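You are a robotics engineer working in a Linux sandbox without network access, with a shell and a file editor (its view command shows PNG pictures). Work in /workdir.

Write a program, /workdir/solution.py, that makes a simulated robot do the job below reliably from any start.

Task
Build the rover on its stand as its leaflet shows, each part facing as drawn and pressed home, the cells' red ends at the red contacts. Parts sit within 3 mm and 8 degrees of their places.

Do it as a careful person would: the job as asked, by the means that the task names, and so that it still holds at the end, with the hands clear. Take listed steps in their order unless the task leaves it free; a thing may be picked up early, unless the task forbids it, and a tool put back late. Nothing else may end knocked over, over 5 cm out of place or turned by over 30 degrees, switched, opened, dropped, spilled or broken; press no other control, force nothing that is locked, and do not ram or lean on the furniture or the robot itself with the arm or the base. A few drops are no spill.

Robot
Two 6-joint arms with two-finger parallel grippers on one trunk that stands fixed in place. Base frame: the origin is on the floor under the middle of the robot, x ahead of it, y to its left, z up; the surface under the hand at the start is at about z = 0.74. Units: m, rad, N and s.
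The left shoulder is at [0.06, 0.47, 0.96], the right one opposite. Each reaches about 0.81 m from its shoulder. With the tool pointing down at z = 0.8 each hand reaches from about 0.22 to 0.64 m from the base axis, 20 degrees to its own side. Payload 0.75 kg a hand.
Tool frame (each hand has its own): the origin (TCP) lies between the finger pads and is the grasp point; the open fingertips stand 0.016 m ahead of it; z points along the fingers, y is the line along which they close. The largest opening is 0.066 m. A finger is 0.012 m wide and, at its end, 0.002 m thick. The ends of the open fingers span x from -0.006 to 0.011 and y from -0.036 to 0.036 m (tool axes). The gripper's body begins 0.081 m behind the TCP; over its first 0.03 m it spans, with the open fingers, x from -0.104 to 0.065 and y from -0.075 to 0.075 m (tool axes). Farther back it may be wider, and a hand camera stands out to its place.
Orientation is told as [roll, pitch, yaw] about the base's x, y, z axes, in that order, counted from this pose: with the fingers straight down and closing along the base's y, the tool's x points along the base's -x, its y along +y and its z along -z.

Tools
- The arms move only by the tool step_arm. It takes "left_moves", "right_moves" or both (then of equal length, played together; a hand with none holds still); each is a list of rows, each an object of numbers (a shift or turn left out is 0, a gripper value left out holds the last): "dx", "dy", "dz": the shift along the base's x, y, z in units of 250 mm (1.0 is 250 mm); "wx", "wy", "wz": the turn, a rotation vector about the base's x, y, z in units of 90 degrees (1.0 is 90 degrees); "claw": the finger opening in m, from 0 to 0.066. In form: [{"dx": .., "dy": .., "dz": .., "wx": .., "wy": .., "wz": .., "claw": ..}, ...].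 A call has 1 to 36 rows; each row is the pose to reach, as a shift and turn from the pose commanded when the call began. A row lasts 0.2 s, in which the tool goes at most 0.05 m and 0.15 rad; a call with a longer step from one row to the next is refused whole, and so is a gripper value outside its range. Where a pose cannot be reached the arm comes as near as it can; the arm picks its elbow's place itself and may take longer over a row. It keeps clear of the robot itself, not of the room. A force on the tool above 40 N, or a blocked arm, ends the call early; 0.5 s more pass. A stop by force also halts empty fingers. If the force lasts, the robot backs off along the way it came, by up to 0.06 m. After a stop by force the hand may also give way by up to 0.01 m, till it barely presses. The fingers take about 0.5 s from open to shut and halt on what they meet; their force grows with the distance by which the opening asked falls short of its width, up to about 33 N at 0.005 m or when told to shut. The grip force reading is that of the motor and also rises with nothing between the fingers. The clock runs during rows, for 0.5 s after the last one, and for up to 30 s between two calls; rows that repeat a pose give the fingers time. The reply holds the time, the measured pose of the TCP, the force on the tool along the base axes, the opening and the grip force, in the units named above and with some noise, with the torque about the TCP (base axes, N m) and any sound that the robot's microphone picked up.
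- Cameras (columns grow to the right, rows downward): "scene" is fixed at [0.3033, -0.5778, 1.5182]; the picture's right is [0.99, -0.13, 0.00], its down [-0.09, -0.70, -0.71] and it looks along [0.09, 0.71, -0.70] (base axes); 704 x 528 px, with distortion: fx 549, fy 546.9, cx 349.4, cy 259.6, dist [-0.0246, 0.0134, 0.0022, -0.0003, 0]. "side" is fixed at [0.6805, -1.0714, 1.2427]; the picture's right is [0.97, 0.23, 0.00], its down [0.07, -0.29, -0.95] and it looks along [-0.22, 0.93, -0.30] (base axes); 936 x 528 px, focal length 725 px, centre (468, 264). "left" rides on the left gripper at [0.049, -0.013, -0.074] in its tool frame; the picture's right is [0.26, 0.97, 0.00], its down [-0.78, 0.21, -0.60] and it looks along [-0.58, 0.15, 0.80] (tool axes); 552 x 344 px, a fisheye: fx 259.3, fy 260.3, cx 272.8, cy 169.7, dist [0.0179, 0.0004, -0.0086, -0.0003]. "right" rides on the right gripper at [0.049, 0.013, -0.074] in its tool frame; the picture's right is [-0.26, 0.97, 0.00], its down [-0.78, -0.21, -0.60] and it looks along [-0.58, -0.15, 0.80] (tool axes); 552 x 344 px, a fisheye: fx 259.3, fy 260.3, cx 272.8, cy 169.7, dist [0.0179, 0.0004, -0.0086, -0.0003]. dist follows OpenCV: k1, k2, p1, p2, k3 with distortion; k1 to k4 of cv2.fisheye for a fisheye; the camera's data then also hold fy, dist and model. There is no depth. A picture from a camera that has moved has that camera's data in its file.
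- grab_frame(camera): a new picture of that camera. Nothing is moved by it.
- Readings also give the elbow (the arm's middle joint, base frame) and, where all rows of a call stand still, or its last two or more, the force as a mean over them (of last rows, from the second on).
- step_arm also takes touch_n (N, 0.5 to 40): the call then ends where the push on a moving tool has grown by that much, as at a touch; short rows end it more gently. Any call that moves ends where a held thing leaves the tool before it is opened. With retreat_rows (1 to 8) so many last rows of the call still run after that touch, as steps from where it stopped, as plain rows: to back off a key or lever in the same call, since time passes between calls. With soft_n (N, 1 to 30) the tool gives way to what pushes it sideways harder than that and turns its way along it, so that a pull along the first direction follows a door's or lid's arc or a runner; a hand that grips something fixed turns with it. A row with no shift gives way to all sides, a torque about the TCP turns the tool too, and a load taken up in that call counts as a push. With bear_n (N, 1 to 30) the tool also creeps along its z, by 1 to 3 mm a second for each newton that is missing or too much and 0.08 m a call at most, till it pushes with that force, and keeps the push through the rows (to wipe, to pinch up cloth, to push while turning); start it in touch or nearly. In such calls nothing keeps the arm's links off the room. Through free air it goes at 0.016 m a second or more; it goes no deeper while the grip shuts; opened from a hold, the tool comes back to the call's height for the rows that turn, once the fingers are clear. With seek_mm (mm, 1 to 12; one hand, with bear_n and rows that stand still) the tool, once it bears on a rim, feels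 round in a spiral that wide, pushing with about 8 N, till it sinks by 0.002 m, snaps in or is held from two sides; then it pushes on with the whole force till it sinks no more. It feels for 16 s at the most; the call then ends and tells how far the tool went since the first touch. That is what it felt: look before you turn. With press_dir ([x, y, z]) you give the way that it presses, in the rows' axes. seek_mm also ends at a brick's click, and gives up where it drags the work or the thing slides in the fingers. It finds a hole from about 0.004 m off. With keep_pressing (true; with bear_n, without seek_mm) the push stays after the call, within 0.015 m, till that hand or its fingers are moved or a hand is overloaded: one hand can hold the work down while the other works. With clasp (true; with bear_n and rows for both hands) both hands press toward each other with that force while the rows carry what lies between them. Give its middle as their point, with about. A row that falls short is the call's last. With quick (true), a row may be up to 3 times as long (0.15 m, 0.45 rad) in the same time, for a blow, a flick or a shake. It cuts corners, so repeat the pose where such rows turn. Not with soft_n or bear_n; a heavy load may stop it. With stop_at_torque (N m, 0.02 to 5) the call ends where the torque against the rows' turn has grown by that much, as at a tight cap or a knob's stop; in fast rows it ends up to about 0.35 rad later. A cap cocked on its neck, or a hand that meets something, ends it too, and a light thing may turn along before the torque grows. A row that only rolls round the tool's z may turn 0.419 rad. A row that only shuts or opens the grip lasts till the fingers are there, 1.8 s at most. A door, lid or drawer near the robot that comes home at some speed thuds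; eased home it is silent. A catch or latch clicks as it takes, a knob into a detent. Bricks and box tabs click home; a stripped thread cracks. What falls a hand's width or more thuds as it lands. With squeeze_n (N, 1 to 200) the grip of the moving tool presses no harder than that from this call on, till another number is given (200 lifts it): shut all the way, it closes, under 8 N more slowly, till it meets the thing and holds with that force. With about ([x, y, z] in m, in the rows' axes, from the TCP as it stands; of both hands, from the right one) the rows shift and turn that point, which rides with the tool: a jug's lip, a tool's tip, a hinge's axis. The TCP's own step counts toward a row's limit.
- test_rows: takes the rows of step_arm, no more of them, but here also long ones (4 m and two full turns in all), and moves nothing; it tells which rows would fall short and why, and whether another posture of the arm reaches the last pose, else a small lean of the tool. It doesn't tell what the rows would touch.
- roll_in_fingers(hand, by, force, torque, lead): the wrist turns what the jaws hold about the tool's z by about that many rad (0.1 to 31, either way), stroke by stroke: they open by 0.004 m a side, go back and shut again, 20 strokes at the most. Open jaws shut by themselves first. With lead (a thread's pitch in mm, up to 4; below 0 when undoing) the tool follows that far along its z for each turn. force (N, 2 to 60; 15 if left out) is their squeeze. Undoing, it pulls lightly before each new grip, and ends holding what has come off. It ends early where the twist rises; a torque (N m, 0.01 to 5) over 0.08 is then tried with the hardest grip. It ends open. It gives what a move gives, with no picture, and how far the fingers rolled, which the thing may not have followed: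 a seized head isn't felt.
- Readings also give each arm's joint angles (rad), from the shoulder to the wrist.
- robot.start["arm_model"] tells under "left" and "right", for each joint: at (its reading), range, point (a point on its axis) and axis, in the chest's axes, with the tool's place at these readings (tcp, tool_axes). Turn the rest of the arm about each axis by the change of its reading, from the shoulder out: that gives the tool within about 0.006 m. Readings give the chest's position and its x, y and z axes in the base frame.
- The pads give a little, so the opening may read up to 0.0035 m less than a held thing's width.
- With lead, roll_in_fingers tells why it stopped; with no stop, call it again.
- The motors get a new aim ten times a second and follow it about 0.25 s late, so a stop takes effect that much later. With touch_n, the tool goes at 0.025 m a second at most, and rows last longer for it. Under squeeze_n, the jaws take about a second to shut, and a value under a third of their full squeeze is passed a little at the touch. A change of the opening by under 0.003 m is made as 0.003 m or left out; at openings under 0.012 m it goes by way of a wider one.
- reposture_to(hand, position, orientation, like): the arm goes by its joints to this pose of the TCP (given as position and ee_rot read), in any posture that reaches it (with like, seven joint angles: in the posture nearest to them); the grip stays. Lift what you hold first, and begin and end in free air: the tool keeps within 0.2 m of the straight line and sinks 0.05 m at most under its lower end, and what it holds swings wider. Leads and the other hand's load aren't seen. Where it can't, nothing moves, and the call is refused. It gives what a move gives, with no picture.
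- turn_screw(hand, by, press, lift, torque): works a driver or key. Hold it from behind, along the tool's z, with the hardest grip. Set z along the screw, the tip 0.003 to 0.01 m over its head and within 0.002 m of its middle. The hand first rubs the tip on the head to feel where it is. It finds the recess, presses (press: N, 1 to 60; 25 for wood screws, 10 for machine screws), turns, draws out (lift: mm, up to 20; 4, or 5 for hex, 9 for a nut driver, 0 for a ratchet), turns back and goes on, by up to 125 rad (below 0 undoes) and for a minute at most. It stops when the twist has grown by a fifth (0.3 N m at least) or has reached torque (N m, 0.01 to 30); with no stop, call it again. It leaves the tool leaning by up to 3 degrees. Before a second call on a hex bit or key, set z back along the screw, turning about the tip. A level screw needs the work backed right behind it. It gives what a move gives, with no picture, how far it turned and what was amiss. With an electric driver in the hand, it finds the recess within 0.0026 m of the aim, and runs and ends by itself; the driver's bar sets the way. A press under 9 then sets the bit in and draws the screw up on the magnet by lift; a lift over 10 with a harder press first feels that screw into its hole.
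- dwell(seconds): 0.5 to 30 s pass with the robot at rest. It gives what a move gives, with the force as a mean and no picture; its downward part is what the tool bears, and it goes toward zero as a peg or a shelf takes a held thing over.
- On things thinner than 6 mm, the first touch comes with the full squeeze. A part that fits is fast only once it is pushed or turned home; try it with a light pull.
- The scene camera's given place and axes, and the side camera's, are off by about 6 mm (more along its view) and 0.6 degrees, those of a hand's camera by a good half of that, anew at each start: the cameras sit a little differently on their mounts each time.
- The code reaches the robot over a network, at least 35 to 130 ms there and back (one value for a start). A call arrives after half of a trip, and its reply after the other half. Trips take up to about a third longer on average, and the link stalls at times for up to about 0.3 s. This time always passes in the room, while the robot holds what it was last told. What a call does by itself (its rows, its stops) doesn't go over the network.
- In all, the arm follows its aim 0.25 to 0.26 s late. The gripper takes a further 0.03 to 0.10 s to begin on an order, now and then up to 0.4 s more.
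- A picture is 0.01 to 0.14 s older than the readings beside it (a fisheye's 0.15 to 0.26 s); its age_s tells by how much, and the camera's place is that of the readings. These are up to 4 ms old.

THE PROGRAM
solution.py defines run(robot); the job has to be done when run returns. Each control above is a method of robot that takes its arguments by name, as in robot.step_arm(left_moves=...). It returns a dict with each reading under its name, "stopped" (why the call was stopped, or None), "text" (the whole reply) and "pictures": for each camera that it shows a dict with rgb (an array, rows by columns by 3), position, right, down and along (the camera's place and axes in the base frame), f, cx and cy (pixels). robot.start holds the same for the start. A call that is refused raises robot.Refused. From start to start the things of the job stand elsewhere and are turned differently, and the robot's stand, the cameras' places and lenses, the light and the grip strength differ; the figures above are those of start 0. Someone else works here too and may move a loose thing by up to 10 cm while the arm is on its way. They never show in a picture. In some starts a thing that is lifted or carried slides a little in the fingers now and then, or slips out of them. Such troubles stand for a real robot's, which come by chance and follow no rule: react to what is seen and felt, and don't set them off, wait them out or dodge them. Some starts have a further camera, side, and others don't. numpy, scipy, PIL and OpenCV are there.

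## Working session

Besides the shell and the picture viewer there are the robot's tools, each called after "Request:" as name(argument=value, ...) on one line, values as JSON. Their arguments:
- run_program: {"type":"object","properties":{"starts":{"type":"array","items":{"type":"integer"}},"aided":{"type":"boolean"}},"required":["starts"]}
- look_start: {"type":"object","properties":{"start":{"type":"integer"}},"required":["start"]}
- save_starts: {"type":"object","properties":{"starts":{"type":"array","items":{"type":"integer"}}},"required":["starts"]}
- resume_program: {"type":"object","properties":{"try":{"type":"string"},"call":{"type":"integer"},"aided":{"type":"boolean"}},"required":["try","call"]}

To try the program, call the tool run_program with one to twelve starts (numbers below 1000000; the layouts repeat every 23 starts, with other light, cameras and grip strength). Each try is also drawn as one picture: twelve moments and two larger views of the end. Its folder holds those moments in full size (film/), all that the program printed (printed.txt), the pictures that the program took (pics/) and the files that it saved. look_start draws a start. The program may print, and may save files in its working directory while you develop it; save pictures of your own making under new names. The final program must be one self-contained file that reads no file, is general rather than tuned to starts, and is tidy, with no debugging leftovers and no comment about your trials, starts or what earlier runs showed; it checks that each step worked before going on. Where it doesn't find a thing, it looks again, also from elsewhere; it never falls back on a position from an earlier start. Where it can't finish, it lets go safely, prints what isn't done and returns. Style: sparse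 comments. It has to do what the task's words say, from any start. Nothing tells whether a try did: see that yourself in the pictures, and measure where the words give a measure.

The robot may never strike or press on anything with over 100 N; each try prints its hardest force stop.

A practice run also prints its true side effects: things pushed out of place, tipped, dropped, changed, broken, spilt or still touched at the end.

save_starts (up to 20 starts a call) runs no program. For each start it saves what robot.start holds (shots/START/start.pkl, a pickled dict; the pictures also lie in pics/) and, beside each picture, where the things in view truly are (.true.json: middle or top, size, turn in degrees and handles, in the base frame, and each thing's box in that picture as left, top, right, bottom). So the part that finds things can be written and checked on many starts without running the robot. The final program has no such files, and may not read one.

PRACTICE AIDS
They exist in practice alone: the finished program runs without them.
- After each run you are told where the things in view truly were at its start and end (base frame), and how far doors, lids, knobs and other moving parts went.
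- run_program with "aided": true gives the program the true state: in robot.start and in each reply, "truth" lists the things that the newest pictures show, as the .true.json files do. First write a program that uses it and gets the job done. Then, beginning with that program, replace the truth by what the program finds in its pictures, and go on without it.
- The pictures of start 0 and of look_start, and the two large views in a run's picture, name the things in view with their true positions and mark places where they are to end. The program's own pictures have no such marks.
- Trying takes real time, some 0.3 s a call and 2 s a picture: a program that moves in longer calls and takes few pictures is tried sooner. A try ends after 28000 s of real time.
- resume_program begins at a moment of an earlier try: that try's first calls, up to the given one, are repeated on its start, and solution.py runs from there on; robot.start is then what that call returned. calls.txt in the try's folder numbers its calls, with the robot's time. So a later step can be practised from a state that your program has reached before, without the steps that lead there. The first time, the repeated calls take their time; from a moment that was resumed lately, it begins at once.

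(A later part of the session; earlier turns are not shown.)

```bash
cd /workdir; wc -l src/*.py; cat src/j_build.py
```

```text
   262 src/a_geom.py
    21 src/a_zcolours.py
    77 src/b_kin.py
   178 src/c_models.py
   379 src/d_vis.py
   344 src/e_arm.py
   317 src/f_bench.py
   206 src/g_parts.py
   223 src/h_search.py
   317 src/i_plan.py
   546 src/j_build.py
  2870 total


# ---------------------------------------------------------------- handling parts

class OutOfReach(Trouble):
    """No hand can get its fingers round a part."""


STEPS, SETBACKS, NEAR, FAR, STICKS = 26, 12, 648, 675, ("mast", "bumper")


class Handler(Finder):
    """Picks parts up, regrasps them and sets them down."""

    @staticmethod
    def held(part):
        return part.holder.tool @ part.grip

    @staticmethod
    def pinch(arm, part, G):
        arm.grip(0, 12 if part.kind.edgewise(G) else 200)

    def close_on(self, arm, part, seen, G, width, skew=(0, 0)):
        """From the standoff: moves the fingers round a part seen at this pose and shuts them; gives the grip."""
        T = skewed(seen @ G, skew)
        if not arm.glide(T @ pose((0, 0, -15)), 0.3) or arm.creep(T, PAD, T[:3, 2], 7) > 2.5 + self.leeway:
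            raise Trouble(f"the fingers can't get round the {part.name}")
        error = between(pose(PAD), inv(G) @ inv(seen) @ arm.tool @ pose(PAD)) * (1, 0, 1, 0, 1, 0)
        least = max(0.9 * width - 2.5, 0.15)
        if any(skew):
            arm.grip(0, 12)
        if not any(skew) or least < arm.gap < width + 6:
            self.pinch(arm, part, G)
        dbg("closed", part.name, error[[0, 2]], "gap %.1f of %.1f" % (arm.gap, width), arm.reading("grasp_force"))
        if not least < arm.gap < width + 3.5:
            raise Trouble(f"the {part.name} isn't between the fingers")
        return inv(G @ nudged(pose(PAD), error) @ pose(-PAD))

    def let_go(self, arm, T):
        """Opens the fingers as far as there is room, leaving their part at pose T, and draws the hand back."""
        part, opening = arm.load, arm.gap + np.array([16, 12, 9, 6.0])
        arm.load = part.holder = None
        roomy = clearance(self.obstacles(part), *hand_at(np.array([arm.tool] * 4), opening, arm.side)) > 1
        part.T = T
        arm.grip(opening[roomy.argmax() if roomy.any() else -1])
        self.withdraw(arm)

    def withdraw(self, arm):
        tool = arm.tool
        ways = [STANDOFF * unit(k * EZ - tool[:3, 2]) for k in (0, 0.4, 1, 3)]
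        rooms = [self.room(arm, np.array([arm.joints(shifted(tool, way * k)) for k in (0.25, 0.5, 1)])).min()
                 if np.isfinite(arm.strain(shifted(tool, way)[None])[1][0]) else -np.inf for way in ways]
        arm.glide(shifted(tool, ways[np.argmax(np.minimum(rooms, 1) - np.arange(4) * 0.3)]), 0.2)

    def way_out(self, arm):
        """The way to lift what a hand has just taken: straight up, unless something hangs over it."""
        tool = arm.tool
        ways = [30 * unit(EZ - k * tool[:3, 2] * (1, 1, 0)) for k in (0, 1, 4)]
        rooms = [self.room(arm, np.array([arm.joints(shifted(tool, way * k)) for k in (0.5, 1)])).min() for way in ways]
        return ways[np.argmax(np.minimum(rooms, 0) - np.arange(3))]

    def fetch(self, plan, lift=None):
        """Picks a part up from where it was just examined."""
        part = plan.part
        seen, part.T = part.T, shifted(part.T, -self.sunk(part) * EZ)
        for cost, arm, G, width, skew in plan.picks()[:10]:
            self.park(self.other(arm))
            T, opening = skewed(part.T @ G, skew), width + OPEN + 0.3 * np.abs(skew).sum()
            route = self.route(arm, arm.joints(T @ BACK), opening)
            dbg("pick", part.name, arm.name, "cost %.1f" % cost, skew, width, G[:3, 2], apply(G, PAD), "sunk %.1f" % (seen - part.T)[2, 3], "" if route else "NO ROUTE")
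            if route:
                break
        else:
            raise OutOfReach(f"the {part.name} can't be reached")
        try:
            if not arm.follow(route, claw=opening):
                raise Trouble("the arm was stopped on its way")
            seen, score = self.match(part, seen, [self.look(arm, part)], (2, 2, 1), (2, 2, 4))
            if score < FAINTEST:
                raise Trouble(f"the {part.name} isn't where it was seen")
            part.taken(arm, self.close_on(arm, part, seen, G, width, skew), width, score)
        except Trouble:
            arm.shunned.append(T)
            arm.grip(opening)
            self.withdraw(arm)
            raise
        arm.glide(shifted(arm.tool, self.way_out(arm) if lift is None else lift), 0.2)
        try:
            self.check_grip(arm)
        except Missing:
            arm.shunned.append(T)
            raise

    def check_grip(self, arm, witness=None):
        """Looks at how the part sits in the fingers, with the other hand's camera too if that is the witness."""
        part = arm.load
        pictures = [self.look(hand, part) for hand in (witness, arm) if hand]
        pictures, tool = [p for p in pictures[:-1] if p.sighted] + pictures[-1:], arm.tool
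        alone, T = len(pictures) == 1, tool @ shifted(part.grip, -apply(part.grip, part.pinched) * EY)
        seen, score = self.match(part, T, pictures, (2, 0.5, 1.5) if alone else 2.5, (2, 6, 2) if alone else (3, 6, 3), tool[:3, :3])
        if score < 0.6 * part.likeness or not alone:
            wider = self.match(part, T, pictures, (6, 1.5, 6), (6, 25, 6), tool[:3, :3])
            seen, score = wider if wider[1] > score + 0.1 else (seen, score)
        dbg("grip" if alone else "watch", part.name, "%.2f" % score, "gap %.1f" % arm.gap, ang(between(part.grip @ pose(part.kind.tip), inv(tool) @ seen @ pose(part.kind.tip))), "BLIND" * bool(witness and alone))
        if arm.gap < 0.6 and (part.width > 3 or score < FAINTEST):
            part.T = T
            arm.load = part.holder = None
            raise Missing(part, "has slipped out")
        if score > 0.1:
            part.grip, part.likeness = inv(tool) @ seen, score if alone else part.likeness

    def carry(self, arm, T):
        """Brings the held part to a pose."""
        self.travel(arm, arm.joints(T @ inv(arm.load.grip)), pace=0.7)
        self.check_grip(arm)

    def hand_over(self, giver, T, G, width):
        part, taker = giver.load, self.other(giver)
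        self.carry(giver, T)
        self.travel(taker, taker.joints(self.held(part) @ G @ BACK), width + OPEN)
        seen, score = self.match(part, self.held(part), [self.look(taker, part)], 2, 2)
        try:
            if score < FAINTEST:
                raise Trouble(f"the {taker.name} hand can't make out the {part.name}")
            grip = self.close_on(taker, part, seen, G, width)
            giver.grip(part.width + OPEN)
            if giver.gap < part.width + OPEN / 2:
                self.pinch(giver, part, inv(part.grip))
                raise Trouble("the fingers are in each other's way")
        except Trouble:
            taker.grip(width + OPEN)
            taker.glide(taker.tool @ BACK, 0.3)
            raise
        giver.load = None
        part.taken(taker, grip, width, score)
        giver.glide(giver.tool @ BACK, 0.2)
        giver.glide(giver.tool @ BACK)
        self.park(giver)
        self.check_grip(taker)

    def set_down(self, arm, T):
        part = arm.load
        self.carry(arm, shifted(T, 30 * EZ))
        arm.glide(shifted(T, 8 * EZ) @ inv(part.grip), 0.3)
        arm.creep(shifted(T, -1.5 * EZ) @ inv(part.grip), apply(part.grip, part.shape.middle), -EZ)
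        self.let_go(arm, self.held(part))

    def put_aside(self, arm, passing=False):
        """Lays a part down within easy reach; with passing, by way of the other hand where that is better."""
        part = arm.load
        plan, G = Plan(self, part), inv(part.grip)
        self.park(self.other(arm))
        costs, Ts = plan.lay_downs(arm, G, part.width)
        least = costs.min(initial=DETOUR)
        for cost, *rest in plan.meetings(arm, G, part.width)[:1] if passing and least > HANDOVER else ():
            if cost < least:
                self.hand_over(arm, *rest)
                return self.put_aside(self.other(arm))
        if not len(costs):
            costs, Ts = plan.lay_downs(arm, G, part.width, False)
        dbg("aside", part.name, arm.name, costs[:1], apply(Ts[0], part.shape.middle) if len(Ts) else "BACK")
        if not len(costs) and not arm.reaches(part.T @ G):
            raise Trouble(f"no place to leave the {part.name}")
        self.set_down(arm, Ts[0] if len(costs) else part.T)

    def forward(self, plan, finish):
        """Finishes a plan with the grasp that holds the part, or has it grasped anew where that is the better way."""
        part = plan.part
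        arm, G = part.holder, inv(part.grip)
        if not -4 < arm.gap - part.width < 0.6 + self.leeway:
            self.put_aside(arm)
            raise Trouble(f"the {part.name} sat askew in the fingers")
        direct = plan.ending(arm, G[None], np.array([part.width]), 1.5)[0]
        ways = [(direct.min(), finish, [plan.goals[direct.argmin()]])]
        if direct.min() > RELAY:
            for regrasps in (1, 2, 3):
                ways += [(cost, self.hand_over, rest) for cost, *rest in plan.meetings(arm, G, part.width)[:1]]
                ways += [(cost, self.set_down, rest) for cost, *rest in plan.relays(arm, G, part.width)[:1]]
                if min(way[0] for way in ways) < (regrasps + 1) * HANDOVER + 2 or regrasps == 3:
                    break
                plan.sweep({arm: plan.grasps.costs for arm in self.arms})
        cost, action, arguments = min(ways, key=lambda way: way[0])
        dbg("next", part.name, arm.name, [(getattr(way[1], "__name__", "finish"), round(float(way[0]), 1)) for way in ways])
        if np.isinf(cost):
            return self.put_aside(arm)
        self.park(self.other(arm))
        return action(arm, *arguments)

    def persist(self, name, step, near=(0, 0, 0)):
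        """Repeats a step on a loose part until it succeeds, with a little less room to spare after each setback."""
        setbacks, fumbles, shaken, reason = 0, 0, False, f"the {name} isn't in place"
        for arm in self.arms:
            arm.shunned = []
        for _ in range(STEPS):
            spare, self.leeway = [part for part in self.parts if part.name == name and not part.seat], min(setbacks / 2, 2)
            part = min(spare, key=lambda part: -1 if part.holder else np.inf if part.T is None else length(part.middle - near))
            if part.T is None:
                self.search(spare)
                continue
            try:
                for arm in self.arms:
                    if arm.load and shaken:
                        self.check_grip(arm)
                    if arm.load and (arm.load is not part or fumbles > 1):
                        self.put_aside(arm, not fumbles)
                fumbles, shaken = fumbles if part.holder else 0, False
                if step(part):
                    return
            except Missing as trouble:
                dbg("!!", trouble)
                spot, trouble.part.T, reason = trouble.part.middle, None, trouble
                self.survey(spot)
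            except Trouble as trouble:
                dbg("!!", trouble)
                setbacks, fumbles, shaken, reason = setbacks + 1, fumbles + 1, True, trouble
                if part.seat:
                    return
                if setbacks == SETBACKS:
                    break
                if setbacks == SETBACKS // 2 and not any(arm.load for arm in self.arms) and name not in RACKED:
                    # What can't be taken time after time may only look like the part.
                    part.dismissed, part.T = [(part.shape, part.T)], None
                    self.survey()
        raise Trouble(reason)

    # ------------------------------------------------------------ parts that lie too far away

    def stroke(self, arm, goal):
        """Feels for the mat with the end of the held part and draws it along just above."""
        (start, way), stick = goal, arm.load
        self.carry(arm, shifted(start, 35 * EZ))
        T, feet = start @ inv(stick.grip), apply(start, stick.kind.corners)
        foot = apply(inv(T), feet[feet[:, 2].argmin()])
        height = min(cast(self.bodies(), corner + EZ, -EZ[None])[0][0] - 1 for corner in feet)
        if not arm.glide(shifted(T, 10 * EZ), 0.3):
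            raise Trouble("the arm was stopped on its way")
        arm.creep(shifted(T, -(height + 4) * EZ), foot, -EZ)
        arm.ease(foot, -EZ)
        T = shifted(arm.tool, (height + 1.5) * EZ)
        dbg("stroke", stick.name, arm.name, way, "height %.1f" % apply(arm.tool, foot)[2])
        drawn = arm.glide(T, 0.1) and arm.glide(shifted(T, way + STROKE_GAP * unit(way)), 0.12)
        arm.glide(shifted(arm.tool, 35 * EZ - 5 * unit(way)), 0.2)
        return way if drawn else way / 2

    def stick_for(self, part):
        """The long part with which this one is best pushed toward the robot."""
        sticks = [other for other in self.parts if other.name in STICKS and other.T is not None and not other.seat and other is not part]
        costs = {None: DETOUR}
        for stick in [stick for stick in sticks if stick.holder] or sticks:
            with contextlib.suppress(Trouble):
                plan = Raking(self, stick, part)
                costs[stick] = 0 if stick.holder else min((way[0] for way in plan.picks()), default=np.inf)
        dbg("rake", part.name, part.middle, [(stick and stick.name, round(float(cost), 1)) for stick, cost in costs.items()])
        stick = min(costs, key=costs.get)
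        if not stick:
            raise Trouble(f"the {part.name} can't be reached")
        return stick

    def rake(self, part):
        def stroke(arm, goal):
            part.T = shifted(part.T, self.stroke(arm, goal))
            return True

        def step(stick):
            if stick.holder:
                return self.forward(Raking(self, stick, part), stroke)
            self.examine(stick)
            self.fetch(Raking(self, stick, part))

        for _ in range(3):
            self.persist(self.stick_for(part).name, step)
            self.examine(part)
            if self.remoteness(part.middle) < FAR:
                break

    def obtain(self, plan):
        """Picks a part up, or rakes it in where no hand gets to it."""
        try:
            self.fetch(plan)
        except OutOfReach:
            if self.remoteness(plan.part.middle) < FAR and self.leeway < 1.5:
                raise
            self.rake(plan.part)

    def bring_near(self, part):
        """Takes a part one step toward a place within easy reach; True once it lies there."""
        if part.holder:
            self.put_aside(part.holder, self.leeway < 2)
            return True
        if self.remoteness(part.middle) < NEAR:
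            return True
        self.examine(part)
        self.obtain(Plan(self, part))


# ---------------------------------------------------------------- building

# Steps of push and of the rubbing force across it, in newtons.
FEELING = (6, 0), (7, 1.5), (7, 2.5), (7, 2.5), (8, 3.5)
PRESSING = (13, 0), (19, 0), (24, 0), (28, 0), (28, 2), (31, 0), (30, 3)
HOLDING = 9


class Builder(Handler):
    """Sets the parts in and presses them home."""

    def place(self, seat, like, height=0.0):
        return shifted(self.rover @ seat.T @ like, -height * seat.push)

    def touch(self, arm, spots, costs, way, avoid=None):
        """Sets the fingertips on the best of these spots; gives the point of the tool that touches."""
        Ts, tips, costs = touches(arm, spots, costs, way, self.obstacles(), avoid)
        for T, tip, cost in zip(Ts[:40:4], tips[::4], costs[::4]):
            route = self.route(arm, arm.joints(shifted(T, -30 * way)), 0)
            if route and arm.follow(route, claw=0):
                self.look(arm)
                dbg("touch", arm.name, apply(T, tip), T[:3, 2], "cost %.1f" % cost, "gap %.1f" % arm.gap)
                if arm.glide(shifted(T, -8 * way), 0.3):
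                    arm.creep(shifted(T, 5 * way), tip, way, 5)
                    return tip
        raise Trouble(f"the {arm.name} hand finds no way to press")

    @staticmethod
    def lift_off(arm, point, way):
        """Takes the fingertips off again, standing them more upright where they cling."""
        arm.ease(point, way)
        begin = arm.tool @ pose(point)
        for turn in (0, 12, 24):
            T = nudged(begin, np.r_[0, 0, 0, unit(np.cross(begin[:3, 2], way)) * turn * DEG]) @ pose(-point)
            if turn:
                arm.glide(T, 0.2)
            arm.glide(shifted(T, -9 * way), 0.1)
            dbg("  lift", arm.name, turn, "%.1f" % apart(T, arm.tool)[0], arm.force)
            if apart(T, arm.tool)[0] > 6 or arm.force @ way < 4:
                break
        arm.glide(shifted(arm.tool, -22 * way), 0.2)

    def swept(self, arm, seat):
        """Spheres that fill the room which an arm takes as it works at a seat."""
        tools = [shifted(arm.tool, k * seat.push) for k in (-20, 0, seat.depth + 12)]
        centres, radii = self.bulk(arm, np.array([arm.joints(T) for T in tools]))
        return centres.reshape(-1, 3), np.tile(radii, len(tools))

    @contextlib.contextmanager
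    def steadied(self, worker, seat):
        """Holds the chassis down with the other hand where a push could tip it; tells whether a push is safe."""
        arm, tip = self.other(worker), None
        if seat.overhangs:
            spots = apply(self.rover, np.c_[RESTS, np.full(len(RESTS), 200)])
            spots[:, 2] -= [cast(self.bodies(), spot + (0, 2, 0), -EZ[None])[0][0] for spot in spots]
            with contextlib.suppress(Trouble):
                tip = self.touch(arm, spots, (130 / (spots[:, 0] - STAND_END)) ** 2, -EZ, self.swept(worker, seat))
                for _ in range(2):
                    arm.bear(HOLDING, tip, -EZ)
            dbg("hold" if tip is not None else "no hold")
        yield tip is not None or not seat.overhangs
        if tip is not None:
            self.lift_off(arm, tip, -EZ)

    def watch(self, arm, seat, eyes):
        """Looks at the held part from a second side too, another one than the last of these eyes."""
        part, helper = arm.load, self.other(arm)
        marks = apply(self.held(part), np.vstack([part.skin[:6], [part.kind.tip] * 3]))
        with contextlib.suppress(Trouble):
            self.go_to_view(helper, marks, 160 + part.shape.radius / 3, elevation=35, but=[part],
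                            unlike=[(arm.tool @ arm.mount)[:3, 3]] + eyes[-1:], avoid=self.swept(arm, seat))
            eyes.append((helper.tool @ helper.mount)[:3, 3])
            dbg("  eyes", length(eyes[-1] - marks.mean(0)), np.degrees(np.arccos(unit(eyes[-1] - marks.mean(0)) @ unit((arm.tool @ arm.mount)[:3, 3] - marks.mean(0)))))
        self.check_grip(arm, helper)

    def line_up(self, arm, seat, like, eyes):
        """Holds the part just off its socket."""
        part = arm.load
        for again in (False, True, True):
            if not arm.glide(self.place(seat, like, seat.depth + 10) @ inv(part.grip), 0.2):
                raise Trouble("the arm was stopped on its way")
            grip = part.grip
            if again:
                self.check_grip(arm, self.other(arm))
            else:
                self.watch(arm, seat, eyes)
            if (np.array(part.kind.gap(grip, part.grip)) < (2.5, 2.5 * DEG)).all():
                break
        dbg("  facing %.1f" % part.facing) if part.name == "mast" else 0
        if abs(arm.gap - part.width) > 4:
            raise Trouble(f"the {part.name} has turned in the fingers")
        if part.facing < -0.5:
            part.grip, part.pinched, part.facing = part.grip @ ABOUT_FACE, apply(ABOUT_FACE, part.pinched), -part.facing
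            arm.glide(shifted(arm.tool, -25 * seat.push), 0.2)
            raise Trouble(f"the {part.name} faces the wrong way")
        if not arm.reaches(self.place(seat, like, -2) @ inv(part.grip)):
            arm.shunned.append(arm.tool)
            raise Trouble(f"the {part.name} doesn't reach its seat as it is held")

    def drive(self, arm, seat, goal, firmly):
        """Feels for the socket and, once the part stands in it, presses it in."""
        part, snaps, way = arm.load, self.link.snaps, seat.push
        point, target = apply(part.grip, part.kind.tip), apply(goal, part.kind.tip)

        def errors():
            error = target - apply(arm.tool, point)
            dbg("  feel", -error, "push %.1f" % arm.push(way), arm.force)
            return error @ way, error - (error @ way) * way

        arm.creep(goal @ inv(part.grip), point, way, seat.depth)
        left, aside = errors()
        for force, rub in FEELING:
            if left < seat.inside or length(aside) > 5 or self.link.snaps > snaps:
                break
            firmly &= arm.bear(force, point, way, rub, unit(aside) * np.clip(1.5 * length(aside) - 0.8, 0, 2.5))
            left, aside = errors()
        if firmly and left < seat.inside + 1.4 and length(aside) < 3.5:
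            self.press(arm, point, way, left, snaps)
        arm.ease(point, way)

    def press(self, arm, point, way, travel, snaps):
        """Pushes ever harder until a part has snapped home since that count, or gives way where it shouldn't."""
        begin = apply(arm.tool, point)
        for force, rub in PRESSING:
            moved = apply(arm.tool, point) - begin
            if self.link.snaps > snaps or length(np.cross(moved, way)) > 5 or moved @ way > travel + 3 + 0.2 * arm.push(way):
                break
            if not arm.bear(force, point, way, rub):
                break
            dbg("  press", apply(arm.tool, point) - begin, "push %.1f" % arm.push(way), arm.force, self.link.snaps - snaps)

    def perched(self, part, seat, T):
        """Whether a part at pose T stands in its socket."""
        goal = self.place(seat, pose())
        error = apply(T, part.kind.tip) - apply(goal, part.kind.tip)
        return (part.kind.gap(T, goal)[1] < 8 * DEG and length(np.cross(error, seat.push)) < 2.2
                and -3 < -error @ seat.push < seat.inside + 0.5)

    def settle(self, part, seat):
        part.seat, part.T = seat, self.place(seat, pose())

    def insert(self, seat, arm, like):
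        """Sets the held part in its socket and lets go once it has snapped home or stands there safely."""
        part, snaps, eyes = arm.load, self.link.snaps, []
        part.pressed = 0
        self.carry(arm, self.place(seat, like, seat.depth + 25))
        for attempt in range(3):
            self.line_up(arm, seat, like, eyes)
            dbg("peck", part.name, attempt)
            astray = 0.5 * attempt * unit(np.cross(seat.push, RANDOM.normal(size=3)))
            with self.steadied(arm, seat) as safe:
                self.drive(arm, seat, shifted(self.place(seat, like), astray), safe)
            if self.link.snaps <= snaps:
                self.watch(arm, seat, eyes)
                dbg("unsnapped", part.name, ang(between(self.place(seat, like) @ pose(part.kind.tip), self.held(part) @ pose(part.kind.tip))))
            if self.link.snaps > snaps or self.perched(part, seat, self.held(part)):
                self.let_go(arm, self.held(part))
                if self.link.snaps > snaps:
                    self.settle(part, seat)
                self.look(arm)
                dbg_after(self, arm, part, seat, like)
                return
            arm.glide(shifted(arm.tool, -(seat.depth + 5) * seat.push), 0.1)
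        arm.shunned.append(self.place(seat, like) @ inv(part.grip))
        raise Trouble(f"the {part.name} doesn't go in")

    def press_home(self, part, seat):
        """Presses a part that stands in its socket home with the fingertips."""
        goal, snaps = self.place(seat, pose()), self.link.snaps
        height = (apply(goal, part.kind.tip) - apply(part.T, part.kind.tip)) @ seat.push
        spots, costs = apply(goal, seat.tops) - height * seat.push, np.zeros(len(seat.tops))
        arm = min(self.arms, key=lambda arm: touches(arm, spots, costs, seat.push, self.obstacles())[2].min(initial=99)
                  + unsteadiness(self.other(arm), seat))
        self.park(self.other(arm))
        tip = self.touch(arm, spots, costs, seat.push)
        arm.shunned.append(arm.tool)
        with self.steadied(arm, seat) as safe:
            if safe:
                self.press(arm, tip, seat.push, max(height, 0) + 1, snaps)
                part.pressed += 1
            arm.ease(tip, seat.push)
        self.lift_off(arm, tip, seat.push)
        if self.link.snaps > snaps:
            self.settle(part, seat)
        self.look(arm)
        dbg("pressed home", part.name, bool(part.seat), "%.1f" % height)

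    def advance(self, seat, part):
        """Takes a part one step toward its seat; True once it is home."""
        if part.holder:
            self.forward(Seating(self, part, seat), functools.partial(self.insert, seat))
            return bool(part.seat)
        self.examine(part)
        shift, turn = part.kind.gap(part.T, self.place(seat, pose()))
        dbg("lies", part.name, "%.1f %.1f" % (shift, turn / DEG), part.pressed)
        if not self.perched(part, seat, part.T):
            self.obtain(Seating(self, part, seat))
        elif part.pressed < 3:
            self.press_home(part, seat)
        elif shift < 2 and turn < 4 * DEG:
            self.settle(part, seat)
        else:
            self.fetch(Seating(self, part, seat), -(seat.depth + 12) * seat.push)
        return bool(part.seat)

    def level(self):
        """Nudges a chassis that has caught tilted on its stand toward its raised end, until it drops back."""
        for _ in range(6):
            tilt = rotvec(self.rover)[1]
            if abs(tilt) < DEG or any(arm.load for arm in self.arms):
                return
            way = -np.sign(tilt) * EX
            spots = apply(self.rover, np.outer((59, 68, 88), EZ)) - 130 * way
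            gaps = np.array([cast(self.bodies(), spot, way[None])[0][0] for spot in spots])
            spots, costs = spots + np.outer(gaps.clip(0, 50), way), np.where(gaps < 50, (0, 0.5, 2), np.inf)
            with contextlib.suppress(Trouble):
                arm = min(self.arms, key=lambda arm: touches(arm, spots, costs, way, self.obstacles())[2].min(initial=99))
                self.park(self.other(arm))
                self.touch(arm, spots, costs, way)
                arm.glide(shifted(arm.tool, -25 * way), 0.2)
            for elevation in (45, 65):
                with contextlib.suppress(Trouble):
                    self.look(self.observer(CHASSIS.middle, 220, elevation=elevation))

    def fill(self, seat):
        # What follows the bumper has to come near while the bumper is still loose and can rake it in.
        for name in ("mast", "range sensor") if seat.name == "bumper" else ("mast",) if seat is SEATS[0] else ():
            with contextlib.suppress(Trouble):
                self.persist(name, self.bring_near)
        self.persist(seat.name, functools.partial(self.advance, seat), seat.T[:3, 3])
        self.level()

    def finish(self):
        """Lays down whatever is still held and takes the hands away."""
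        for arm in sorted(self.arms, key=lambda arm: bool(arm.load)):
            with contextlib.suppress(Trouble):
                if arm.load:
                    self.put_aside(arm)
            with contextlib.suppress(Trouble):
                self.park(arm)


def run(robot):
    builder = Builder(robot, [Part(seat.name) for seat in SEATS])
    try:
        builder.survey(pictures=builder.set_up())
        for seat in SEATS:
            builder.fill(seat)
    except Trouble as trouble:
        print(f"Not finished: {trouble}. Not in place:", ", ".join(part.name for part in builder.parts if not part.seat))
    builder.finish()
```

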